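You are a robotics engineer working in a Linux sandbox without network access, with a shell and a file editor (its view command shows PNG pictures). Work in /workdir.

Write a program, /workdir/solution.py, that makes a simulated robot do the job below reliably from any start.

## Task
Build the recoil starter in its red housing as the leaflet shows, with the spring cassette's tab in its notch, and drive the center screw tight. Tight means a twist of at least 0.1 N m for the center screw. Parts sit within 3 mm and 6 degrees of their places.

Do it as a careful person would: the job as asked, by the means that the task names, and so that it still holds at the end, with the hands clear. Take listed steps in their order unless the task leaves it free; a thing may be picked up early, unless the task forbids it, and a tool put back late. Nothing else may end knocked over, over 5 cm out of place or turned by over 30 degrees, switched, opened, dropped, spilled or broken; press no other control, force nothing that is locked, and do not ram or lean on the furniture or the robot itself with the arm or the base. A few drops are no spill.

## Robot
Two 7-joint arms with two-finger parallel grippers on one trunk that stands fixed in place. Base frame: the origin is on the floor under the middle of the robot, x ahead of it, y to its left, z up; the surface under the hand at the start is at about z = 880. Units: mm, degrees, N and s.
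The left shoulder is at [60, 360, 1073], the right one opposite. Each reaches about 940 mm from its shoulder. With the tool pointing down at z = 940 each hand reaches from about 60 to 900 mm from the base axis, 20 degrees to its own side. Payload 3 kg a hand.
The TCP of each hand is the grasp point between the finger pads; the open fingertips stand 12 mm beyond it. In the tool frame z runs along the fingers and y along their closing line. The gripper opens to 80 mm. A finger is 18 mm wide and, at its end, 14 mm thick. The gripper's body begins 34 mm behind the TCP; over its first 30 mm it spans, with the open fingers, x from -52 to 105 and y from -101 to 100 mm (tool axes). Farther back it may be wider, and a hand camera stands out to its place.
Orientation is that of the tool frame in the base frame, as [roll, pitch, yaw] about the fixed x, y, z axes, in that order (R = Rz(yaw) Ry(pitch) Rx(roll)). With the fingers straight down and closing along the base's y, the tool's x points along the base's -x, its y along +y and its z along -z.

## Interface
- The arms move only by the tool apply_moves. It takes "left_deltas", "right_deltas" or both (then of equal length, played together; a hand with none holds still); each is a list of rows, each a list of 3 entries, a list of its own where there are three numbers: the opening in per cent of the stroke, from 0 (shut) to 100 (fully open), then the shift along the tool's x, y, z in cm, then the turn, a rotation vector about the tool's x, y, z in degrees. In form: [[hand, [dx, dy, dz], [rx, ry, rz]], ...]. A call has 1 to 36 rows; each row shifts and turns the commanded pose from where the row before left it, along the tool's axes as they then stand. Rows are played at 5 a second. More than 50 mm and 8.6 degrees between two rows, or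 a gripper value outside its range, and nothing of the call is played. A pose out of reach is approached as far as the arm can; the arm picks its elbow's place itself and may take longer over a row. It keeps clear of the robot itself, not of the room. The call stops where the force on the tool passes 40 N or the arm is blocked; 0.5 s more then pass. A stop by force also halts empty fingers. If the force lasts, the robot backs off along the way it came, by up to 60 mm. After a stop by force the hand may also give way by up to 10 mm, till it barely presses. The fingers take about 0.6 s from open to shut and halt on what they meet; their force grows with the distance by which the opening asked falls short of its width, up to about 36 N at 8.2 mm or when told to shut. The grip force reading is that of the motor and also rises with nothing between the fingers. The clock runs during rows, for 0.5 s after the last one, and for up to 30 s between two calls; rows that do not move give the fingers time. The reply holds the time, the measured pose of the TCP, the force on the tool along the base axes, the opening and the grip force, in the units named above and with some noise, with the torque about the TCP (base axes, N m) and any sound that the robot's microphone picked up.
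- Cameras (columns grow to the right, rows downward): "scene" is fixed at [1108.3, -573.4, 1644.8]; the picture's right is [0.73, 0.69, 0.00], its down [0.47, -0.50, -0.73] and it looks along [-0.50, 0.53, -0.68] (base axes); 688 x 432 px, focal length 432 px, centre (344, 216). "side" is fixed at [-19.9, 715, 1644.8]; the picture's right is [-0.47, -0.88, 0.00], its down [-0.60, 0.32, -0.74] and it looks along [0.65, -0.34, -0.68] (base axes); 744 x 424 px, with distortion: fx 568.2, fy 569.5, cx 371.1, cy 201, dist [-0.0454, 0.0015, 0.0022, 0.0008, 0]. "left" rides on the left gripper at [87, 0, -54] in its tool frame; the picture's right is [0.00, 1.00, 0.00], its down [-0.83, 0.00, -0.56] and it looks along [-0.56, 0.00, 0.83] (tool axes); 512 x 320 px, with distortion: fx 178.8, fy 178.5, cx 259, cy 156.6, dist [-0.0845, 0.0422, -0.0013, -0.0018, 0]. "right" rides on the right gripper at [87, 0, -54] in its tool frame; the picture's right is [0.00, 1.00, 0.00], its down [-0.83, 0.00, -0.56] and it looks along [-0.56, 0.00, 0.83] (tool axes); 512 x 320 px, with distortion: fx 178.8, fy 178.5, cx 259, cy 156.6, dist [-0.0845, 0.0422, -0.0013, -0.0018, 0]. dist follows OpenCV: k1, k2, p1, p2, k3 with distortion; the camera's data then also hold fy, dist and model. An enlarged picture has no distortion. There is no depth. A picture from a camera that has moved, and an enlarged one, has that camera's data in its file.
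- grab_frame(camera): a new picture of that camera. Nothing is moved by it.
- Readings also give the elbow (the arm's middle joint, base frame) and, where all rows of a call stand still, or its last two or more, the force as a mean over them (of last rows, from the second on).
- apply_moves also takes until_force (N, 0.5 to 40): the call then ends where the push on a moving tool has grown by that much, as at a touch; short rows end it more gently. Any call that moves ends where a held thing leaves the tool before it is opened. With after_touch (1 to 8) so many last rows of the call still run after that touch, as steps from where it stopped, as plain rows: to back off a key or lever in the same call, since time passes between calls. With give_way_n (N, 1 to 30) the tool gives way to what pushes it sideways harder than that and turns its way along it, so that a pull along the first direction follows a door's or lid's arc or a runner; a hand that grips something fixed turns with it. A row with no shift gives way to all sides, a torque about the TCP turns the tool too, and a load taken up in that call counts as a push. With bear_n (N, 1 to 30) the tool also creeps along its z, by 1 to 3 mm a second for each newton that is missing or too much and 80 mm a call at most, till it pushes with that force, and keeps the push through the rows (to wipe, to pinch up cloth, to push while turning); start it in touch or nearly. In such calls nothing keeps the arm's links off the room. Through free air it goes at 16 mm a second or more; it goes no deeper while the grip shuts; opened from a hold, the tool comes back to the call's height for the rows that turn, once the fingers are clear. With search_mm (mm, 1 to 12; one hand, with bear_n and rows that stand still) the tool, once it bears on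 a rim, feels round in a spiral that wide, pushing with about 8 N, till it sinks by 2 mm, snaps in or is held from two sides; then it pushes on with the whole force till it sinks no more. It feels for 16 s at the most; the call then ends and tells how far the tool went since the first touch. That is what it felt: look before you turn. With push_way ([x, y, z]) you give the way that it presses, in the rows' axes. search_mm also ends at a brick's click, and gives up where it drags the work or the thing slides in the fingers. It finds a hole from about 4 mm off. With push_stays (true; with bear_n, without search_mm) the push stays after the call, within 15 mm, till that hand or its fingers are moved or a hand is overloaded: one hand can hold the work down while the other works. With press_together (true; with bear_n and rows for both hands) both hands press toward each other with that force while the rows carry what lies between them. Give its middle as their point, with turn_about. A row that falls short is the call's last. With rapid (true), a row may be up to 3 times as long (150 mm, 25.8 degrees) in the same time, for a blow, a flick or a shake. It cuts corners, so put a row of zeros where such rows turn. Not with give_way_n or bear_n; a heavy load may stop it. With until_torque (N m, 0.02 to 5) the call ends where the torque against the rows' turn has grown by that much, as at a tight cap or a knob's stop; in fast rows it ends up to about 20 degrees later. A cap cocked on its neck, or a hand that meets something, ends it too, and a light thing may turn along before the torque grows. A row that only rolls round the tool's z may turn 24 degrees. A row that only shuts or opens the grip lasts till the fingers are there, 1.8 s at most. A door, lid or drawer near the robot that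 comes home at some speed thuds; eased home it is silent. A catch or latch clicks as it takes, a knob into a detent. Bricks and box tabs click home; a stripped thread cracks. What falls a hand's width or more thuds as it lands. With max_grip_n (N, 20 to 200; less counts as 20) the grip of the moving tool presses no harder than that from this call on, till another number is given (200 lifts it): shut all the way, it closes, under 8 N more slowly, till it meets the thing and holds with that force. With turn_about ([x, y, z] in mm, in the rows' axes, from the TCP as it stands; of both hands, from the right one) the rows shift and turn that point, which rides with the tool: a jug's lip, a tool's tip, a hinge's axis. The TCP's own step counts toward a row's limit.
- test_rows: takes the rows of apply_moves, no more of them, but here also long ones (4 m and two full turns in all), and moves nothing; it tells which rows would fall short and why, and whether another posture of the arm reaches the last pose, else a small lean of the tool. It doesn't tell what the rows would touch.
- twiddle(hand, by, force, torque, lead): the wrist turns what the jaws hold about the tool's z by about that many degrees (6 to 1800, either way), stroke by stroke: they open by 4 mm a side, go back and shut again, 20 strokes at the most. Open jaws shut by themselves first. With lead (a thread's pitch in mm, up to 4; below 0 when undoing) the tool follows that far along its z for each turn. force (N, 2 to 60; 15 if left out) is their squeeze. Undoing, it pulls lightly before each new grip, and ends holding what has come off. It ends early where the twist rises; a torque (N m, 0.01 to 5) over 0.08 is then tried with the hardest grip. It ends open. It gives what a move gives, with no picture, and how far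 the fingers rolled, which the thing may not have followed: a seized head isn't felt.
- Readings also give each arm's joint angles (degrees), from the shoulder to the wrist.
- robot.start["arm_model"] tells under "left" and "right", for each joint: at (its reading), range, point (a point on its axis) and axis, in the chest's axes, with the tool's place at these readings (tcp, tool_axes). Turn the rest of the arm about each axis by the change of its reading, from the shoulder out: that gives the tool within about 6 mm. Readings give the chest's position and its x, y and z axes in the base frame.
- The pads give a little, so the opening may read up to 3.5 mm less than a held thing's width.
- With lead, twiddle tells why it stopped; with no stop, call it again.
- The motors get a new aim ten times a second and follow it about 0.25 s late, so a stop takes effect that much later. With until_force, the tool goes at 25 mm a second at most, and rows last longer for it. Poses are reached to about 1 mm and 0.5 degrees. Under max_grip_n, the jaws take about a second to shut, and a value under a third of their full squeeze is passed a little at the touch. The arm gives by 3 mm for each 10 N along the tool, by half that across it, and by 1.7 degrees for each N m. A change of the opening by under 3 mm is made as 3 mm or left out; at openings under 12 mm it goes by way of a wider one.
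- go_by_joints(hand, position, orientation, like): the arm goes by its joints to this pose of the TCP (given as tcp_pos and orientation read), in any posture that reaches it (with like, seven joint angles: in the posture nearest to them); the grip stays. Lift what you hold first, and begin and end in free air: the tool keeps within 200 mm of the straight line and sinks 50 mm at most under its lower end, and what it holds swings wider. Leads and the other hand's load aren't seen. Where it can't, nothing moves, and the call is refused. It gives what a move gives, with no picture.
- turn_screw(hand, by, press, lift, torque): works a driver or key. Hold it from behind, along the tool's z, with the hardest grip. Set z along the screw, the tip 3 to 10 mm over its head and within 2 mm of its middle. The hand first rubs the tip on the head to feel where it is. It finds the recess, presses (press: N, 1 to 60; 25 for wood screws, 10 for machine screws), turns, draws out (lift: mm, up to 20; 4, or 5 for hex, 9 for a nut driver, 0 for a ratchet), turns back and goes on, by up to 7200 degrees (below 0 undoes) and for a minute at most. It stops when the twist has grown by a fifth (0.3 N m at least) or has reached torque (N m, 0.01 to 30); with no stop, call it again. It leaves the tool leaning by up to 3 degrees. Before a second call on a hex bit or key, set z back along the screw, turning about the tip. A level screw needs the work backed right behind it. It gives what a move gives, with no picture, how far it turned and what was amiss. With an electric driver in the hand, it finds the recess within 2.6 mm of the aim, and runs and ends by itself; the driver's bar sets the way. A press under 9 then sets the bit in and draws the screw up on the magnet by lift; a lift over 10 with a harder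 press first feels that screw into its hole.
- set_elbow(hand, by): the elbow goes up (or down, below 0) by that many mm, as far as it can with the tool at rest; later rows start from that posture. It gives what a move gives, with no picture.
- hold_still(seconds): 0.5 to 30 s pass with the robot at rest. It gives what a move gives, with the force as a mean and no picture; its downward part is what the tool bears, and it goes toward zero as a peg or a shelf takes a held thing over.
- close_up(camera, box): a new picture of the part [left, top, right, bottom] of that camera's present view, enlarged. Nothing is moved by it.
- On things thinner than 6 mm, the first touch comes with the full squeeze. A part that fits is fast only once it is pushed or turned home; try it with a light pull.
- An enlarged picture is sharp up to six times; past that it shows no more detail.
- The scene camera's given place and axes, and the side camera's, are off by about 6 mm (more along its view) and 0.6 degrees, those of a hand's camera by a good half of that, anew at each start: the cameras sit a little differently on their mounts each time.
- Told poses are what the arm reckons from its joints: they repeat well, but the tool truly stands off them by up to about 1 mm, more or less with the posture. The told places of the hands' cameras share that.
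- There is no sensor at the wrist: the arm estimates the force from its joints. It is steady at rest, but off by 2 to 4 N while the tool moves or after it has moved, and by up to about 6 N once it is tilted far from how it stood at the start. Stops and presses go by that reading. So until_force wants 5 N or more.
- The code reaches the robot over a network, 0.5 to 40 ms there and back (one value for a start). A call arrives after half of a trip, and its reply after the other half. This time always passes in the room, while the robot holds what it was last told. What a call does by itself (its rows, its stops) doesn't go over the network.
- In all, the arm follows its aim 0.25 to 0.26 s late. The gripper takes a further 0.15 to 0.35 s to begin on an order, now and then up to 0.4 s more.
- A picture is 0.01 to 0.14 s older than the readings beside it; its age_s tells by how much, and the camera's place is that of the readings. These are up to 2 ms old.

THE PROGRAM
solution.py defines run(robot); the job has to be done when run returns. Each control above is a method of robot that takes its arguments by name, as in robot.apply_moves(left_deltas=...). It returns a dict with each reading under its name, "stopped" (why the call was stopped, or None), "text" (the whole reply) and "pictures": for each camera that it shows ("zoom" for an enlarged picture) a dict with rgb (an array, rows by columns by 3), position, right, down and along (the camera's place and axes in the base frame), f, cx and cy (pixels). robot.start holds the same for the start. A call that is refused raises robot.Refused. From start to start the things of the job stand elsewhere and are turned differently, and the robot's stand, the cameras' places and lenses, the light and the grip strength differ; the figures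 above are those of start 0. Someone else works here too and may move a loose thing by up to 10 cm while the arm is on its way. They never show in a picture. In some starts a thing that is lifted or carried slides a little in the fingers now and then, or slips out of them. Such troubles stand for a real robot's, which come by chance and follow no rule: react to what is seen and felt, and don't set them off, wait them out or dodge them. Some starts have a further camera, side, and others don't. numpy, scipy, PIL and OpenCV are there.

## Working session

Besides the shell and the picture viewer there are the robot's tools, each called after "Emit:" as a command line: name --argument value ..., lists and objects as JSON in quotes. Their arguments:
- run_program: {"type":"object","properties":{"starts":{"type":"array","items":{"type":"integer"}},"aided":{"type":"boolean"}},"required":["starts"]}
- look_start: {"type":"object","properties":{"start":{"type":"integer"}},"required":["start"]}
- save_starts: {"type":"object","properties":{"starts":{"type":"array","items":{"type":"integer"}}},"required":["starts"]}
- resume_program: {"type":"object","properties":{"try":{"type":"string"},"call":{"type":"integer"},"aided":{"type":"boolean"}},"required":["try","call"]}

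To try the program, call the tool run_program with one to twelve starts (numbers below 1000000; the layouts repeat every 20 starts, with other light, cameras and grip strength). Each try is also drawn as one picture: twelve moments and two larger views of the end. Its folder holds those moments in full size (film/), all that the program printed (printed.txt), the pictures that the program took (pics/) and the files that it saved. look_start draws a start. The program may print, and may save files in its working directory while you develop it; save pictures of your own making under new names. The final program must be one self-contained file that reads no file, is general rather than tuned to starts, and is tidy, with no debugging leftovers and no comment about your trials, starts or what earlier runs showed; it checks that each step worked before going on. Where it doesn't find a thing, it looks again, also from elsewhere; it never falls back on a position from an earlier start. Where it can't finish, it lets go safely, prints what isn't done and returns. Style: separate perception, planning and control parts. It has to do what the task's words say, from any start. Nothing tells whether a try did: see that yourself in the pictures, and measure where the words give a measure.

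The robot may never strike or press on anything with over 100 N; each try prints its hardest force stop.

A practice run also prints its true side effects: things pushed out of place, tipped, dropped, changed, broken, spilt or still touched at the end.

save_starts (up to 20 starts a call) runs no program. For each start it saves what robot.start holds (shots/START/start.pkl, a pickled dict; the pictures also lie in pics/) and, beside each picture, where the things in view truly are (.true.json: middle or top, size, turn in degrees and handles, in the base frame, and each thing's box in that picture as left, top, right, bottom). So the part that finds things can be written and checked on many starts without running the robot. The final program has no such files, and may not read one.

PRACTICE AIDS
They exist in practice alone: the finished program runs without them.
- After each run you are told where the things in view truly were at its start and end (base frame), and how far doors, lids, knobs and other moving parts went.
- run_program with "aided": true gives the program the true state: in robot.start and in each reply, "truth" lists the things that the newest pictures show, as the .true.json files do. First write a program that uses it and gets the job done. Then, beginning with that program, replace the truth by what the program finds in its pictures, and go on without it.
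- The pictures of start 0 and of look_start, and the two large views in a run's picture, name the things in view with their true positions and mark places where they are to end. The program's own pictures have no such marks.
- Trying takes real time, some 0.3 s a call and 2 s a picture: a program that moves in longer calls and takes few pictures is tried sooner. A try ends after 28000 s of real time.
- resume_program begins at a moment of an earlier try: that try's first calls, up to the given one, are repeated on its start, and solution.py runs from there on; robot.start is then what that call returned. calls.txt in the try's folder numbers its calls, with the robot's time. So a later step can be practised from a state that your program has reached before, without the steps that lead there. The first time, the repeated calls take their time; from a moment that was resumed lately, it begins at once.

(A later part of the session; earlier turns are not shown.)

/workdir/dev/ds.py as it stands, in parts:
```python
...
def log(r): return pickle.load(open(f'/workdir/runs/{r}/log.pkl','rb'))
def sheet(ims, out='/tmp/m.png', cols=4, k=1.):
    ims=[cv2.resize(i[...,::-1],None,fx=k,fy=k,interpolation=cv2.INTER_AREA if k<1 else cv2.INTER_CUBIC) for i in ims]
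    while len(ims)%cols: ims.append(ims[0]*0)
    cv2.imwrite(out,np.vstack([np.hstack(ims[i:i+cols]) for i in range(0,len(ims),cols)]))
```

View /tmp/m.png

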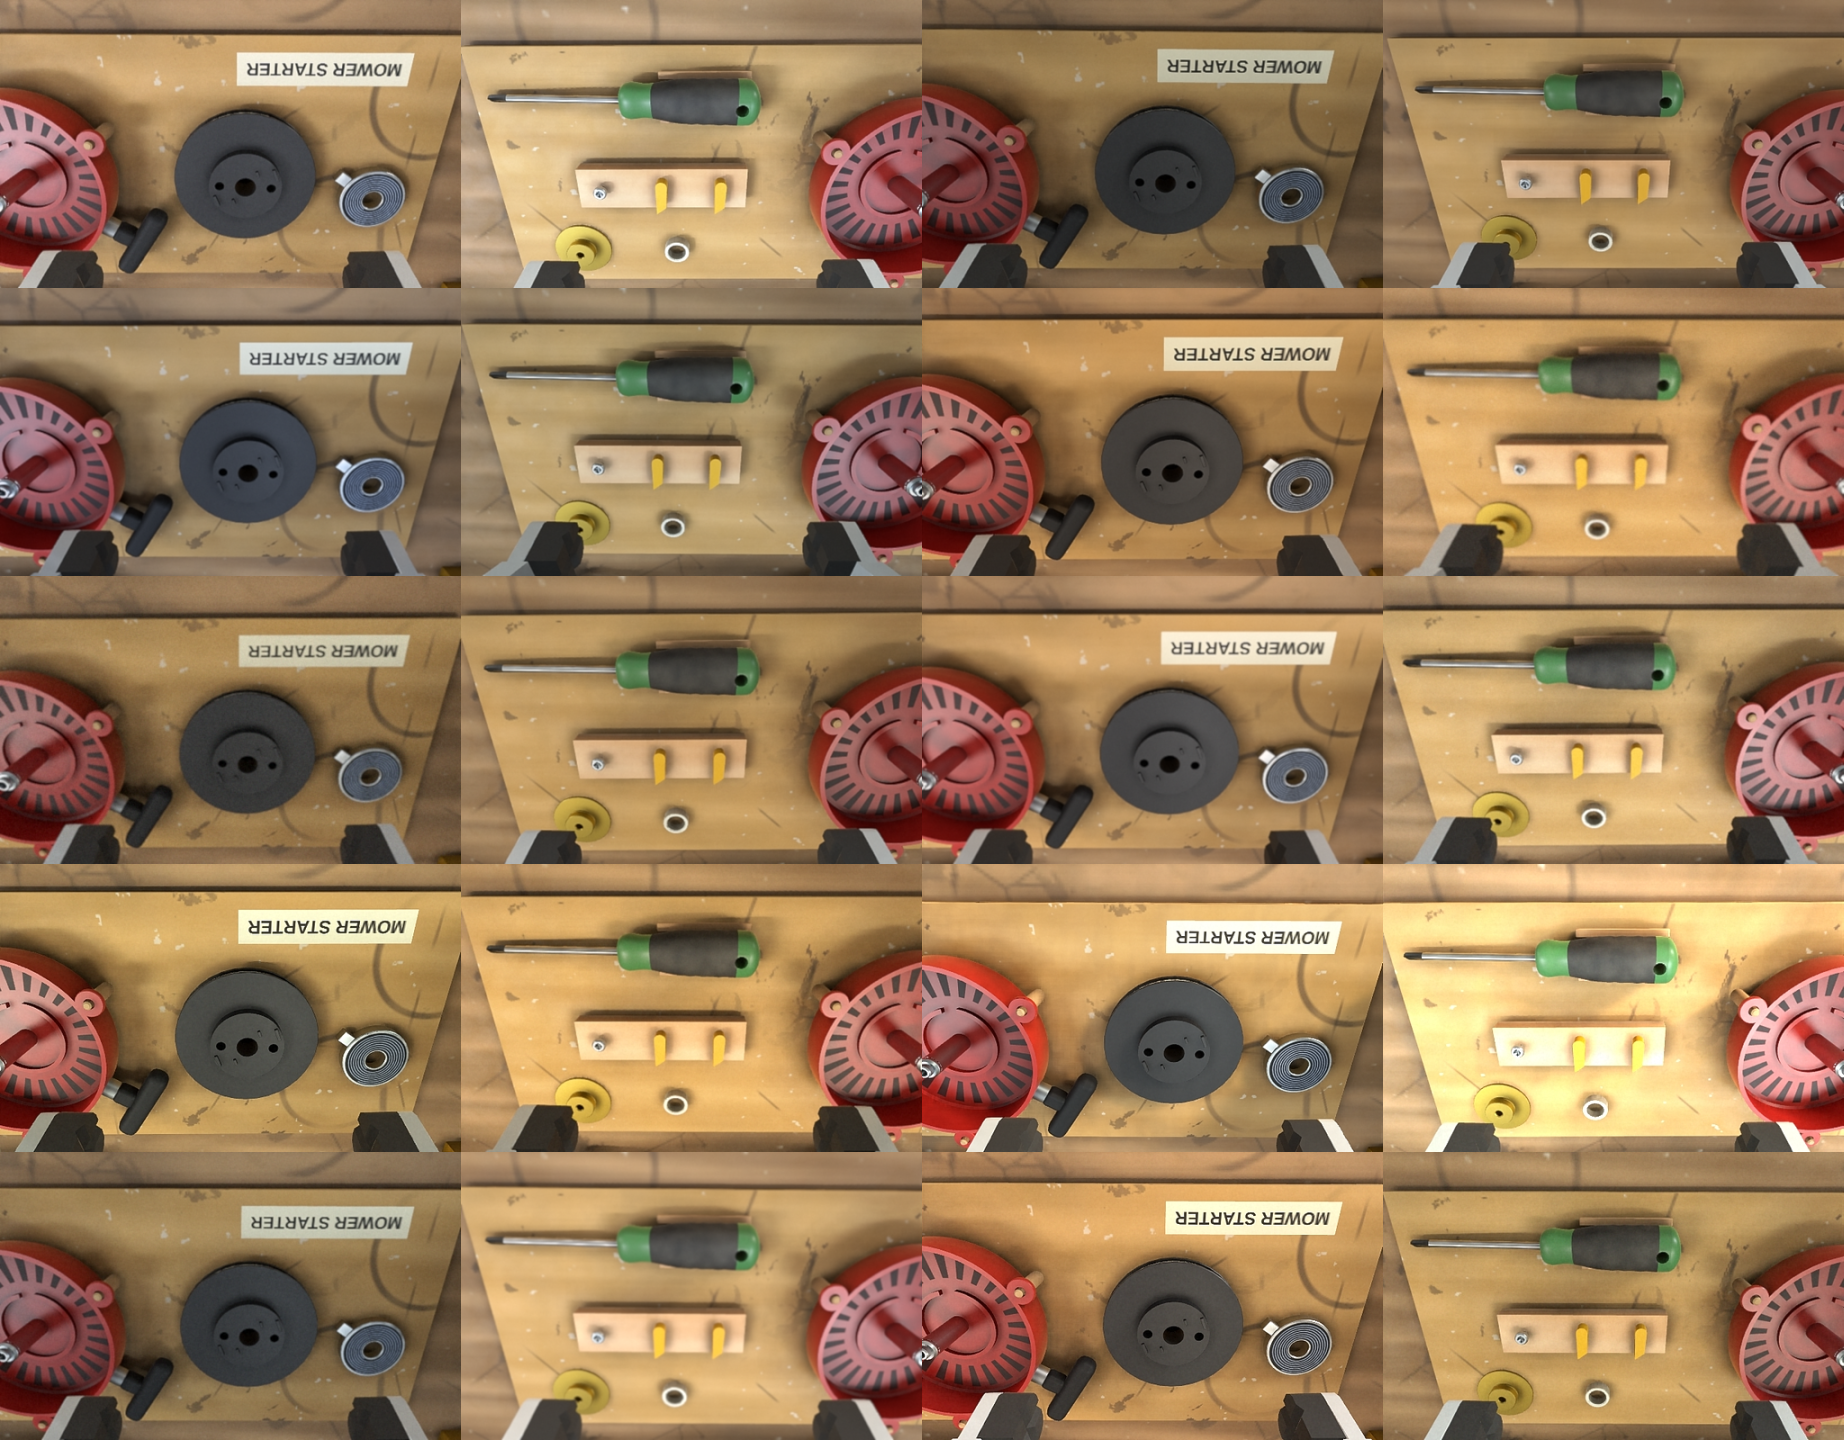

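```bash
cd /workdir; ls; ls dev dev/src runs; cat dev/c1.py
```

```text
dev
mont.py
pics
runs
shots
solution.py
start0
dev:
base.py
c1.py
cal0.pkl
carry.py
ds.py
e1.py
e10.py
e2.py
e3.py
e4.py
e5.py
e6.py
e7.py
e8.py
e9.py
g1.py
g2.py
g3.py
g4.py
geo.py
src

dev/src:

runs:
002_start2
003_start0
004_start0
005_start0
006_start0
007_start0
008_start0
009_start0
010_start0
011_start0
012_start0
013_start1
013_start3
014_start10
014_start2
014_start4
014_start5
014_start6
014_start7
014_start8
014_start9
import pickle
import numpy as np
from scipy.spatial.transform import Rotation as Rot
np.set_printoptions(suppress=True, linewidth=200, precision=1)
UP = np.array([0., 0., 1.])
def turn(axis, degrees): return Rot.from_rotvec(np.asarray(axis, float) * degrees, degrees=True).as_matrix()
def pose(position, rotation=np.eye(3)):
    T = np.eye(4); T[:3, :3], T[:3, 3] = rotation, position
    return T
def shifted(T, d): return pose(T[:3, 3] + d, T[:3, :3])
def down(yaw=0., lean=0.): return turn(UP, yaw) @ np.diag([-1., 1., -1.]) @ turn([0, 1, 0], -lean)
def heading(a): return np.array([np.cos(np.radians(a)), np.sin(np.radians(a)), 0.])
def angle_between(A, B): return np.degrees(Rot.from_matrix(A[:3, :3].T @ B[:3, :3]).magnitude())
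MP = np.array([86.6, 0, -53.6]); _a = np.arcsin(0.5628)
MA = np.array([[0, 1, 0], [-np.cos(_a), 0, -np.sin(_a)], [-np.sin(_a), 0, np.cos(_a)]]).T
LOG = []
class Body:
    def __init__(self, robot): self.robot, self.reading = robot, robot.start
    def call(self, control, **arguments):
        self.reading = getattr(self.robot, control)(**arguments)
        extra = [l for l in self.reading['text'].split('\n') if not l.startswith(('left_', 'right_', 'chest', 'time_s', 'left joints', 'right joints'))]
        if extra: print('   !', self.reading['time_s'], [e[:75] for e in extra])
        return self.reading
class Arm:
    def __init__(self, body, side):
        self.body, self.side = body, side
        self.aim, self.gap = self.pose, self.read('opening')
    def read(self, name): return self.body.reading[f'{self.side}_{name}']
    @property
    def pose(self): return pose(self.read('tcp_pos'), Rot.from_euler('xyz', self.read('orientation'), degrees=True).as_matrix())
    def rows(self, start, end, step, swing):
        d = end[:3, 3] - start[:3, 3]
        rv = Rot.from_matrix(start[:3, :3].T @ end[:3, :3]).as_rotvec(degrees=True)
        n = max(1, int(np.ceil(max(np.linalg.norm(d) / step, np.linalg.norm(rv) / swing))))
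        return [[min(100., self.gap / .8), ((start[:3, :3] @ turn(rv, i / n)).T @ d / n / 10).tolist(), (rv / n).tolist()] for i in range(n)]
    def move(self, *poses, step=40., swing=8., **options):
        rows = [row for a, b in zip((self.aim,) + poses, poses) for row in self.rows(a, b, step, swing)]
        for k in range(0, len(rows), 36):
            stopped = self.body.call('apply_moves', **{self.side + '_deltas': rows[k:k + 36]}, **options)['stopped']
            if stopped: break
        self.aim = poses[-1]
        if stopped or np.linalg.norm(self.pose[:3, 3] - self.aim[:3, 3]) > 5 or angle_between(self.pose, self.aim) > 2: self.aim = self.pose
        return stopped
    def settle(self, T):
        if self.move(T, step=15): return
        for _ in range(5):
            e = (T - self.pose)[:3, 3] * [1, 1, 0]
            if np.linalg.norm(e) < .3: break
            c = shifted(self.aim, .7 * e)
            if self.move(shifted(c, 3 * UP), c): return
    def grip(self, gap):
        self.gap = gap; self.move(self.aim, self.aim); return self.read('opening')
    def look(self, point, radius, tag, box=None):
        T = self.pose; d = ((np.asarray(point, float) - T[:3, 3]) @ T[:3, :3] - MP) @ MA
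        x = d[:2] / d[2]; r2 = x @ x; u, v = np.array([259, 156.6]) + 178.8 * x * (1 - .0845 * r2 + .0422 * r2 * r2)
        w = np.clip(radius / d[2] * 178.8 * np.sqrt(1 + x[1] ** 2), 26.7, 159.9)
        u, v = np.clip(u, w * 1.6, 512 - w * 1.6), np.clip(v, w, 320 - w)
        r = self.body.robot.close_up(camera=self.side, box=box or [int(u - w * 1.6), int(v - w), int(u + w * 1.6), int(v + w)])
        self.truth = r.get('truth', [])
        LOG.append(dict(pic=r['pictures']['zoom'], hand=self.side, tag=tag, P=point, truth=[t for t in self.truth if 'tire' not in t['name'] and 'size' in t], last={k: v for k, v in self.body.reading.items() if k not in ('pictures', 'truth', 'text')}))
        return self.truth
def at(point, R, tool): return pose(np.asarray(point, float) - R @ tool, R)
def tell(arm, name, near):
    c = [t for t in arm.truth if name in t['name']]
    if not c:
        c = [t for t in arm.body.robot.grab_frame(camera=arm.side)['truth'] if name in t['name']] or [t for t in arm.body.robot.grab_frame(camera='scene')['truth'] if name in t['name']]
    return min(c, key=lambda t: np.linalg.norm(np.array(t['centre']) - near)) if c else None
def short(t): return t and (t['centre'], t['yaw'], t['tilt'])
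def carry(arm, name, c0, y0, src, yaw0, dst, yaw1, lean, width, high, radius, views):
    c0, src, dst = np.array(c0, float), np.array(src, float), np.array(dst, float); tip = np.array([0, 0, 12.])
    for attempt in range(3):
        for k in range(3):
            G = at(src, down(yaw0, lean), tip); arm.gap = width + 14
            A = arm.aim; top = max(high + 10, A[2, 3]); mid = np.degrees(np.arctan2(-A[0, 1], A[1, 1]))
            arm.move(shifted(A, UP * (top - A[2, 3])), pose([*(A[:2, 3] + G[:2, 3]) / 2, top], down((mid + yaw0) / 2, lean)), shifted(G, UP * (high + 10 - G[2, 3])))
            arm.look(src, radius + 45, name + ' high')
            arm.settle(shifted(G, UP * 30)); arm.look(src + UP * 4, radius, name + ' before')
            t = tell(arm, name, c0)
            if t is None or t['tilt'] > 5: print('GIVE UP', name, short(t)); return name in ('pawl', 'collar')
            d = np.array(t['centre']) - c0; dy = (t['yaw'] - y0 + 180) % 360 - 180 if name in ('cassette', 'reel', 'pawl') else 0
            if np.linalg.norm(d) < 1.5 and abs(dy) < 2: break
            print('MOVED', name, d, dy, 'time', arm.body.reading['time_s'])
            src = c0 + d + turn(UP, dy) @ (src - c0); c0 = c0 + d; y0 += dy; yaw0 += dy
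        arm.move(shifted(arm.aim, -30 * UP), step=5, until_force=8)
        arm.look(src + UP * 4, radius, name + ' around')
        o = arm.grip(0); arm.look(src + UP * 4, radius, name + ' shut')
        P = at(dst, down(yaw1, lean), tip); H = shifted(P, UP * (high - P[2, 3]))
        L = shifted(G, UP * (high - G[2, 3]))
        s = arm.move(shifted(arm.aim, 16 * UP), step=4) or arm.move(L, step=15) or arm.move(pose((L[:3, 3] + H[:3, 3]) / 2, down((yaw0 + yaw1) / 2, lean)), H, step=25)
        if not s: arm.settle(H)
        if s or arm.read('opening') < o - 3:
            print('LOST', name, 'grip', o, arm.read('opening'), 'tcp', arm.pose[:3, 3], 'from', G[:3, 3])
            arm.body.call('hold_still', seconds=1.); arm.look(arm.pose[:3, 3] * [1, 1, 0] + 895 * UP, 80, name + ' lost')
            t = tell(arm, name, arm.pose[:3, 3]); print('   lies', short(t))
            if t: d = np.array(t['centre']) - c0; src = src + d * [1, 1, 0]; c0 = c0 + d * [1, 1, 0]
            continue
        T = arm.pose; arm.look(T[:3, 3] + T[:3, 2] * 11, radius, name + ' held')
        t = tell(arm, name, T[:3, 3])
        expect = T[:3, 3] + turn(UP, yaw1 - yaw0) @ (c0 - G[:3, 3])
        print(name, 'grip', o, arm.read('opening'), 'held off', np.array(t['centre']) - expect, 'yaw', t['yaw'], 'tilt', t['tilt'])
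        arm.look(dst + 5 * UP, max(radius, 25), name + ' over'); arm.look([768, -20, 922], 80, name + ' rim')
        arm.move(shifted(arm.aim, UP * (P[2, 3] - 1.5 - high)), step=3, until_force=7)
        arm.look(dst + 4 * UP, radius, name + ' in')
        print('   seat', (arm.pose - P)[2, 3].round(1), end=' ')
        if name == 'center': return True
        arm.grip(width + 8); arm.move(H, step=10)
        for i, (yaw, ln, back, z) in enumerate(views):
            arm.gap = 60; arm.move(pose([768, -20, z] - heading(yaw) * back, down(yaw, ln)))
            arm.look([768, -20, dst[2] + 5], 40, name + ' after')
        print('   placed', short(tell(arm, name, dst)))
        return True
    return False
def job(robot):
    body = Body(robot); L, R = Arm(body, 'left'), Arm(body, 'right'); post = np.array([768, -20, 930.])
    print('side' in robot.start['pictures'])
    for arm, s in ((L, 1), (R, -1)):
        arm.gap = 76; arm.move(pose([540, 240 * s, 1060], down(0, -30)))
        T = arm.pose
        for k in (-1, 1): arm.look(T[:3, 3] + T[:3, 1] * 44 * k + T[:3, 2] * 2, 16, 'finger')
        arm.grip(18); arm.look(T[:3, 3] + T[:3, 2] * 2, 17, 'finger')
        arm.gap = 80; arm.move(pose([720, 170 * s - 20, 1060], down(0, -10)))
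        for box in ([0, 0, 512, 320], [20, 70, 276, 230], [236, 70, 492, 230], [128, 70, 384, 230]): arm.look(post, 0, 'survey', box)
        for yaw, ln, back, z in ((-28 * s - 50, 10, 25, 985), (-28 * s + 50, 10, 25, 985), (-28 * s, 0, 30, 975)):
            arm.move(at([768, -20, z] - heading(yaw) * back, turn(heading(-28 * s - 90), 6) @ down(yaw, 0), np.zeros(3)))
            arm.look([768, -20, 918], 85, 'housing'); arm.look([768, -20, 938], 14, 'post'); arm.look([768, -20, 896], 40, 'ring')
        arm.move(pose([660, 230 * s, 1030], down(0)))
    VL = [(-75, 8, 30, 985), (-28, 0, 35, 970)]; VR = [(75, 0, 10, 980), (25, 0, 10, 975)]
    if not carry(L, 'cassette', [785, 268, 894], -35, [788.1, 270.9, 893.5], 27, [768, -20, 897.5], -28, 4, 56, 966, 40, VL): return
    if not carry(L, 'reel', [768, 162, 902], -70, [768, 162, 904], -8, [768, -19.6, 918], -28, 5, 57, 976, 36, VL): return
    L.move(shifted(L.aim, UP * 30), pose([620, 230, 1040], down(0)))
    if not carry(R, 'collar', [838, -210, 894], -90, [838, -210, 893], 10, [768, -19.6, 930], 25, 0, 23, 966, 16, VR): return
    mid = heading(-10) * 10.7
    if not carry(R, 'pawl', [772, -172, 902], -90, np.array([762.4, -172, 904.5]) + mid, 80, np.array([760, -38.3, 929.5]) + mid, 80, 0, 30.4, 970, 20, VR): return
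    if not carry(R, 'pawl', [772, -220, 902], -90, np.array([762.4, -220, 904.5]) + mid, -100, np.array([776, -1.0, 929.5]) - mid, 80, 0, 30.4, 970, 20, VR): return
    if not carry(R, 'plate', [840, -300, 894], -90, [840, -300, 893], 10, [768, -19.6, 941], 25, 0, 26, 968, 29, VR): return
    if not carry(R, 'center', [768, -270, 902], -90, [768, -270, 903.2], 10, [768, -19.6, 950.2], 25, 0, 10, 984, 14, VR): return
    body.call('twiddle', hand='right', by=1440, lead=1., force=15); body.call('twiddle', hand='right', by=1200, lead=1., force=15); R.aim, R.gap = R.pose, R.read('opening')
    R.look([768, -20, 952], 14, 'twiddled'); print(short(tell(R, 'center', post)), R.pose[:3, 3])
    R.move(shifted(R.aim, 20 * UP)); R.move(pose([764, -30, 975], down(60))); R.look([768, -20, 952], 14, 'twiddled')
    R.gap = 54; R.move(pose([694, -180, 1000], down(90, -10))); R.look([694, -245, 902], 110, 'driver high')
    t = tell(R, 'driver', [694, -248, 904]); c = np.array(t['centre']); y = t['yaw'] + 180
    print('driver', short(t))
    G = pose(c + heading(y) * 68 + 4.5 * UP, down(y, -40)); R.settle(shifted(G, 35 * UP)); R.look(c + heading(y) * 20, 100, 'driver before'); R.look(c - heading(y) * 95 - 8 * UP, 15, 'driver tip')
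    t = tell(R, 'driver', c)
    if np.linalg.norm(t['centre'] - c) > 2: print('MOVED driver', short(t)); return
    R.move(shifted(R.aim, -35 * UP), step=5, until_force=8); o = R.grip(0); R.look(c - heading(y) * 95 - 8 * UP, 15, 'driver tip shut')
    s = R.move(shifted(G, 20 * UP), step=4) or R.move(shifted(G, 90 * UP), pose([694, -160, 1150], down(90, 47)), pose([769, -23, 1131], down(90, 47)), step=15, swing=5)
    print('driver grip', o, R.read('opening'), R.pose[:3, 3], short(tell(R, 'driver', c)))
    if s: R.look(R.pose[:3, 3] * [1, 1, 0] + 895 * UP, 150, 'lost'); print('LOST driver', short(tell(R, 'driver', c))); return
    L.gap = 80
    for az, dist, z, ln in ((150, 120, 1060, 0), (130, 150, 1030, 10), (100, 150, 1030, 10), (70, 150, 1030, 15)):
        L.move(pose(np.array([768, -20, z]) + heading(az) * dist, down(az - 180, ln))); L.look([768, -20, 962], 28, 'bit')
    print('driver', short(tell(L, 'driver', c)))
    s = R.move(pose([694, -160, 1150], down(90, 47)), shifted(G, 90 * UP), shifted(G, 20 * UP), step=15, swing=5) or R.move(G, step=3, until_force=6)
    R.grip(50); R.move(shifted(G, 60 * UP)); R.look(c, 100, 'driver after'); print('driver back', s, short(tell(R, 'driver', c)))
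def run(robot):
    try: job(robot)
    finally: pickle.dump(LOG, open('log.pkl', 'wb'))
```

```bash
cd /workdir; cat dev/geo.py; cat dev/g3.py; cat dev/ds.py; cat mont.py
```

```text
import numpy as np, cv2, pickle, sys
from scipy.spatial.transform import Rotation as Rot
from scipy.optimize import least_squares
from scipy.ndimage import map_coordinates
sys.path.insert(0,'/workdir')
from mont import mont
np.set_printoptions(suppress=True, linewidth=170, precision=2)
MP = np.array([86.6, 0, -53.6]); a = np.arcsin(0.5628)
MA = np.array([[0, 1, 0], [-np.cos(a), 0, -np.sin(a)], [-np.sin(a), 0, np.cos(a)]]).T   # columns right, down, along in tool axes
class V:
    def __init__(s, e):
        c = e['pic']; s.e = e; s.hand = e['hand']; s.tag = e['tag']; s.rgb = c['rgb']
        s.f, s.cx, s.cy = c['f'], c['cx'], c['cy']
        A = np.c_[c['right'], c['down'], c['along']]; u, _, vt = np.linalg.svd(A); A = u @ vt
        s.R = A @ MA.T; s.p = c['position'] - s.R @ MP
        s.img = cv2.GaussianBlur(np.log(c['rgb'].astype(np.float32) + 25), (0, 0), 0.8)
        s.open = e['last'][s.hand + '_opening']
    def ptool(s, P, cal):
        A = Rot.from_rotvec(cal[3:6], degrees=True).as_matrix() @ MA
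        d = (P - MP - cal[:3]) @ A
        return np.stack([s.cx + s.f * d[..., 0] / d[..., 2], s.cy + s.f * d[..., 1] / d[..., 2]], -1)
    def proj(s, P, cal): return s.ptool((np.asarray(P, float) - s.p) @ s.R, cal)
    def cam(s, cal): return s.p + s.R @ (MP + cal[:3])
    def ray(s, uv, cal):
        A = Rot.from_rotvec(cal[3:6], degrees=True).as_matrix() @ MA
        return s.R @ A @ np.array([(uv[0] - s.cx) / s.f, (uv[1] - s.cy) / s.f, 1])
    def onz(s, uv, z, cal):
        d = s.ray(uv, cal); c = s.cam(cal); return c + d * (z - c[2]) / d[2]
    def sample(s, uv):
        sh = uv.shape[:-1]; m = uv.reshape(-1, sh[-1], 2).astype(np.float32) - 0.5
        return cv2.remap(s.img, m[..., 0], m[..., 1], cv2.INTER_LINEAR, borderMode=cv2.BORDER_REPLICATE).reshape(*sh, 3)
    def rect(s, c, z, half, cal, n=400):
        g = np.linspace(-half, half, n); Y, X = np.meshgrid(g, g)
        uv = s.proj(np.stack([c[0] - X, c[1] - Y, 0 * X + z], -1), cal).astype(np.float32) - 0.5
        return cv2.remap(s.rgb[..., ::-1], uv[..., 0], uv[..., 1], cv2.INTER_CUBIC)
    def search(s, uv, t, rng):
        t = t / np.linalg.norm(t, axis=1, keepdims=True); n = np.c_[-t[:, 1], t[:, 0]]
        k = np.arange(-rng - 1, rng + 1.01, .5)
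        prof = sum(s.sample(uv[:, None] + k[None, :, None] * n[:, None] + j * t[:, None]) for j in (-1.5, 0, 1.5)) / 3
        g = np.linalg.norm(prof[:, 2:] - prof[:, :-2], axis=2); k = k[1:-1]
        peak = (g[:, 1:-1] >= g[:, 2:]) & (g[:, 1:-1] > g[:, :-2])
        sc = g[:, 1:-1] * peak * np.exp(-.5 * (k[1:-1] / (rng * .8)) ** 2); i = sc.argmax(1) + 1; r = np.arange(len(uv))
        a, b, c = g[r, i - 1], g[r, i], g[r, i + 1]
        off = k[i] + .25 * (a - c) / np.minimum(a - 2 * b + c, -1e-9)
        ok = (sc.max(1) > .012) & (uv[:, 0] > 3) & (uv[:, 0] < 509) & (uv[:, 1] > 3) & (uv[:, 1] < 317)
        return uv + np.where(ok, off, 0)[:, None] * n, n, ok * np.minimum(1, b / .05)
def load(run): return [V(e) for e in pickle.load(open(f'/workdir/runs/{run}/log.pkl', 'rb'))]
def circle(c, r, z, n=60, a0=0, a1=360):
    t = np.radians(np.linspace(a0, a1, n, endpoint=False) + (a1 - a0) / n / 2)
    return np.c_[c[0] + r * np.cos(t), c[1] + r * np.sin(t), 0 * t + z], np.c_[-np.sin(t), np.cos(t), 0 * t]
def seg(a, b, n=10):
    a, b = np.array(a, float), np.array(b, float); k = np.linspace(.12, .88, n)[:, None]
    return a + k * (b - a), np.tile((b - a) / np.linalg.norm(b - a), (n, 1))
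def cat(*e): return np.vstack([x[0] for x in e]), np.vstack([x[1] for x in e])
def fit(views, model, x0, ranges, prior=None, show=None):
    """model(view, x) -> uv, uv of a step along the edge"""
    x = np.array(x0, float)
    for rng in ranges:
        obs = []
        for v in views:
            uv, u2 = model(v, x); obs.append(v.search(uv, u2 - uv, rng))
        def res(y):
            r = [((model(v, y)[0] - q) * n).sum(1) * w for v, (q, n, w) in zip(views, obs)]
            return np.concatenate(r + ([prior(y)] if prior else []))
        o = least_squares(res, x, loss='cauchy', f_scale=max(.4, rng / 5), max_nfev=15); x = o.x
    print('median residual px', np.median(np.abs(o.fun[o.fun != 0])).round(2))
    if show: mont([draw(v, model(v, x)[0]) for v in views], show, min(4, len(views)))
    return x
def draw(v, uv, k=1):
    im = cv2.resize(v.rgb[..., ::-1], None, fx=k, fy=k, interpolation=cv2.INTER_CUBIC).copy()
    for u in uv: cv2.circle(im, tuple(int(a) for a in np.clip((u * k - .5) * 16, -1e5, 1e5)), 12, (0, 255, 0), -1, cv2.LINE_AA, 4)
    return im
def world(v, PT, cal): P, T = PT; return v.proj(P, cal), v.proj(P + .1 * T, cal)
import sys; sys.path.insert(0,'dev')
from geo import *
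L=load('004_start0'); cal=pickle.load(open('dev/cal0.pkl','rb'))
F=[v for v in L if v.tag=="finger"]; F13=F[13]
G0=np.array([8.7, 9.2,9.2, 10.3,10.3, 8.0,8.0, 14.0,14.2,14.0,14.2, -5.6,-5.6, 9.2, 9.2])
def fingers(o,g):
    out=[]
    for k,sg in enumerate((-1,1)):
        y=lambda d: sg*(o/2+d)
        out+=[seg((g[0],y(g[1+k]),-5.6),(g[0],y(g[13+k]),8.5),12), seg((7.5,y(1.5),g[3+k]),(7.5,y(13),g[3+k]),12),
              seg((g[0],y(g[5+k]),-5.8),(-g[0],y(g[5+k]),-5.8),10), seg((-g[0],y(.5),-5.6),(-g[0],y(7),-5.6),8),
              seg((g[0],y(g[7+2*k]),-5.6),(g[0],y(g[8+2*k]),8.5),8), seg((g[0],y(1),-5.6),(g[0],y(7.5),-5.6),6)]
    return cat(*out)
def tool(v,PT,c): P,T=PT; return v.ptool(P,c),v.ptool(P+.1*T,c)
o=least_squares(lambda c:np.r_[F[13].ptool(np.array([[8.7,-9.2,-5.6],[8.7,9.2,-5.6],[8.7,0,3.2],[0,0,-5.6]]),c).ravel()-[160,235,359,236,259,140.5,258,289],F[7].ptool(np.array([8.7,-49.2,-5.6]),c)-[114,239],F[8].ptool(np.array([8.7,49.2,-5.6]),c)-[408,243],c[3:]*5],np.zeros(6));print(o.x,o.fun)
cR=o.x; F=[v for v in F if v.open>5]
cL=cal['left']+[.6,0,.5,0,0,0]
for h,c in (('left',cL),('right',cR)):
    x=fit([v for v in F if v.hand==h],lambda v,x:tool(v,fingers(v.open,G0),x),c,[8,5,3],prior=lambda x:x[3:]/.35);print(x)
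    cal[h]=x
VS=F+[v for v in L if v.tag=='cassette']
def model(v,x):
    c=x[:6] if v.hand=='left' else x[6:12]
    if v.tag=='finger': return tool(v,fingers(v.open,x[15:]),c)
    return world(v,cat(circle(x[12:14],25,x[14],30),circle(x[12:14],10,x[14],10)),c)
x=fit(F,model,np.r_[cal['left'],cal['right'],788.15,271.1,899.5,G0],[4,3,2,2],prior=lambda x:np.r_[x[3:6]/.3,x[9:12]/.3,(x[15:]-G0)*.5,(x[12:15]-[788,271,899])],show='pics/a.png')
print(x[:6],x[6:12],x[15:])
cal=dict(left=x[:6],right=x[6:12]); pickle.dump(cal,open('dev/cal0.pkl','wb'))
for v in L:
    if v.tag=='cassette': print(fit([v],lambda v,x:world(v,cat(circle(x,25,x[2],60),circle(x,10,x[2],20)),cal['left']),[788.15,271.1,899.5],[5,3,2,2]))
import pickle, cv2, numpy as np
RUNS = ['013_start1','013_start3'] + [f'014_start{k}' for k in (2,4,5,6,7,8,9,10)]
def log(r): return pickle.load(open(f'/workdir/runs/{r}/log.pkl','rb'))
def sheet(ims, out='/tmp/m.png', cols=4, k=1.):
    ims=[cv2.resize(i[...,::-1],None,fx=k,fy=k,interpolation=cv2.INTER_AREA if k<1 else cv2.INTER_CUBIC) for i in ims]
    while len(ims)%cols: ims.append(ims[0]*0)
    cv2.imwrite(out,np.vstack([np.hstack(ims[i:i+cols]) for i in range(0,len(ims),cols)]))
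import sys, cv2, numpy as np
def mont(files, out, cols=3, scale=1.0, label=True):
    ims=[cv2.imread(f) if isinstance(f,str) else f for f in files]
    h=max(i.shape[0] for i in ims); w=max(i.shape[1] for i in ims)
    tiles=[]
    for f,i in zip(files,ims):
        t=np.zeros((h,w,3),np.uint8); t[:i.shape[0],:i.shape[1]]=i
        if scale!=1: t=cv2.resize(t,None,fx=scale,fy=scale,interpolation=cv2.INTER_AREA if scale<1 else cv2.INTER_CUBIC)
        if label and isinstance(f,str): cv2.putText(t,f.split('/')[-1][:-4],(3,12),0,0.45,(255,0,255),1)
        tiles.append(t)
    while len(tiles)%cols: tiles.append(np.zeros_like(tiles[0]))
    cv2.imwrite(out,np.vstack([np.hstack(tiles[r:r+cols]) for r in range(0,len(tiles),cols)]))
if __name__=='__main__':
    mont(sys.argv[4:],sys.argv[1],int(sys.argv[2]),float(sys.argv[3]))
```

View /workdir/start0/pics/000_scene.png

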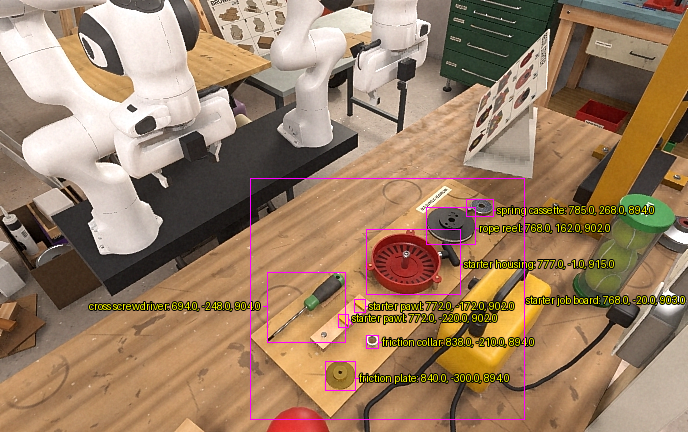

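```bash
cd /workdir; python3 - <<'E'
import sys; sys.path.insert(0,'dev')
from ds import *
L=log('014_start9')
print([(i,e['hand'][0],e['tag']) for i,e in enumerate(L)])
sheet([e['pic']['rgb'] for e in L if e['tag']=='survey'],'/tmp/m.png',4,.9)
sheet([e['pic']['rgb'] for e in L if e['tag'].split()[0] in('cassette','reel') ],'/tmp/m2.png',5,.7)
for t in L[3]['truth']: print(t)
E
```

```text
[(0, 'l', 'finger'), (1, 'l', 'finger'), (2, 'l', 'finger'), (3, 'l', 'survey'), (4, 'l', 'survey'), (5, 'l', 'survey'), (6, 'l', 'survey'), (7, 'l', 'housing'), (8, 'l', 'post'), (9, 'l', 'ring'), (10, 'l', 'housing'), (11, 'l', 'post'), (12, 'l', 'ring'), (13, 'l', 'housing'), (14, 'l', 'post'), (15, 'l', 'ring'), (16, 'r', 'finger'), (17, 'r', 'finger'), (18, 'r', 'finger'), (19, 'r', 'survey'), (20, 'r', 'survey'), (21, 'r', 'survey'), (22, 'r', 'survey'), (23, 'r', 'housing'), (24, 'r', 'post'), (25, 'r', 'ring'), (26, 'r', 'housing'), (27, 'r', 'post'), (28, 'r', 'ring'), (29, 'r', 'housing'), (30, 'r', 'post'), (31, 'r', 'ring'), (32, 'l', 'cassette high'), (33, 'l', 'cassette before'), (34, 'l', 'cassette around'), (35, 'l', 'cassette shut'), (36, 'l', 'cassette held'), (37, 'l', 'cassette over'), (38, 'l', 'cassette rim'), (39, 'l', 'cassette in'), (40, 'l', 'cassette after'), (41, 'l', 'cassette after'), (42, 'l', 'reel high'), (43, 'l', 'reel before'), (44, 'l', 'reel around'), (45, 'l', 'reel shut'), (46, 'l', 'reel held'), (47, 'l', 'reel over'), (48, 'l', 'reel rim'), (49, 'l', 'reel in'), (50, 'l', 'reel after'), (51, 'l', 'reel after'), (52, 'r', 'collar high'), (53, 'r', 'collar before'), (54, 'r', 'collar around'), (55, 'r', 'collar shut'), (56, 'r', 'collar held'), (57, 'r', 'collar over'), (58, 'r', 'collar rim'), (59, 'r', 'collar in'), (60, 'r', 'collar after'),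 (61, 'r', 'collar after'), (62, 'r', 'pawl high'), (63, 'r', 'pawl before'), (64, 'r', 'pawl around'), (65, 'r', 'pawl shut'), (66, 'r', 'pawl held'), (67, 'r', 'pawl over'), (68, 'r', 'pawl rim'), (69, 'r', 'pawl in'), (70, 'r', 'pawl after'), (71, 'r', 'pawl after'), (72, 'r', 'pawl high'), (73, 'r', 'pawl before'), (74, 'r', 'pawl around'), (75, 'r', 'pawl shut'), (76, 'r', 'pawl held'), (77, 'r', 'pawl over'), (78, 'r', 'pawl rim'), (79, 'r', 'pawl in'), (80, 'r', 'pawl after'), (81, 'r', 'pawl after'), (82, 'r', 'plate high'), (83, 'r', 'plate before'), (84, 'r', 'plate around'), (85, 'r', 'plate shut'), (86, 'r', 'plate held'), (87, 'r', 'plate over'), (88, 'r', 'plate rim'), (89, 'r', 'plate in'), (90, 'r', 'plate after'), (91, 'r', 'plate after'), (92, 'r', 'center high'), (93, 'r', 'center before'), (94, 'r', 'center around'), (95, 'r', 'center shut'), (96, 'r', 'center held'), (97, 'r', 'center over'), (98, 'r', 'center rim'), (99, 'r', 'center in'), (100, 'r', 'twiddled'), (101, 'r', 'twiddled'), (102, 'r', 'driver high'), (103, 'r', 'driver before'), (104, 'r', 'driver tip'), (105, 'r', 'driver tip shut'), (106, 'l', 'bit'), (107, 'l', 'bit'), (108, 'l', 'bit'), (109, 'l', 'bit'), (110, 'r', 'driver after')]
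{'name': 'spring cassette', 'centre': [785.0, 268.0, 894.0], 'size': [56.0, 66.0, 10.0], 'yaw': -35.0, 'tilt': 0, 'foot_top_z': [889.0, 899.0]}
{'name': 'rope reel', 'centre': [768.0, 162.0, 902.0], 'size': [116.0, 116.0, 26.0], 'yaw': -70.0, 'tilt': 0, 'foot_top_z': [889.0, 915.0]}
{'name': 'starter pawl', 'centre': [772.0, -172.0, 902.0], 'size': [9.0, 30.0, 17.0], 'yaw': -90.0, 'tilt': 0, 'foot_top_z': [894.0, 911.0]}
{'name': 'starter pawl', 'centre': [772.0, -220.0, 902.0], 'size': [9.0, 30.0, 17.0], 'yaw': -90.0, 'tilt': 0, 'foot_top_z': [894.0, 911.0]}
{'name': 'friction collar', 'centre': [838.0, -210.0, 894.0], 'size': [23.0, 23.0, 10.0], 'yaw': -90.0, 'tilt': 0, 'foot_top_z': [889.0, 899.0]}
{'name': 'friction plate', 'centre': [840.0, -300.0, 894.0], 'size': [54.0, 54.0, 11.0], 'yaw': -90.0, 'tilt': 0, 'foot_top_z': [889.0, 900.0]}
{'name': 'starter housing', 'centre': [777.0, -1.0, 915.0], 'size': [200.0, 169.0, 52.0], 'yaw': -90.0, 'tilt': 0, 'foot_top_z': [889.0, 941.0]}
{'name': 'starter job board', 'centre': [768.0, -20.0, 903.0], 'size': [690.0, 224.0, 47.0], 'yaw': -90.0, 'tilt': 0, 'foot_top_z': [880.0, 927.0]}
{'name': 'cross screwdriver', 'centre': [694.0, -248.0, 904.0], 'size': [204.0, 34.0, 31.0], 'yaw': -90.0, 'tilt': 0, 'foot_top_z': [889.0, 920.0], 'handles': [[694.0, -191.0, 904.0]]}
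{'name': 'tennis ball', 'centre': [1100.0, 220.0, 1059.0], 'size': [67.0, 67.0, 67.0], 'yaw': -170.0, 'tilt': 0, 'foot_top_z': [1026.0, 1093.0]}
{'name': 'ball pressurizer cap', 'centre': [1100.0, 220.0, 1107.0], 'size': [86.0, 86.0, 18.0], 'yaw': 90.0, 'tilt': 0, 'foot_top_z': [1098.0, 1116.0]}
{'name': 'tennis ball', 'centre': [1100.0, 220.0, 992.0], 'size': [67.0, 67.0, 67.0], 'yaw': 140.0, 'tilt': 0, 'foot_top_z': [959.0, 1026.0]}
{'name': 'ball pressurizer', 'centre': [1100.0, 240.0, 989.0], 'size': [130.0, 90.0, 218.0], 'yaw': 90.0, 'tilt': 0, 'foot_top_z': [880.0, 1098.0]}
```

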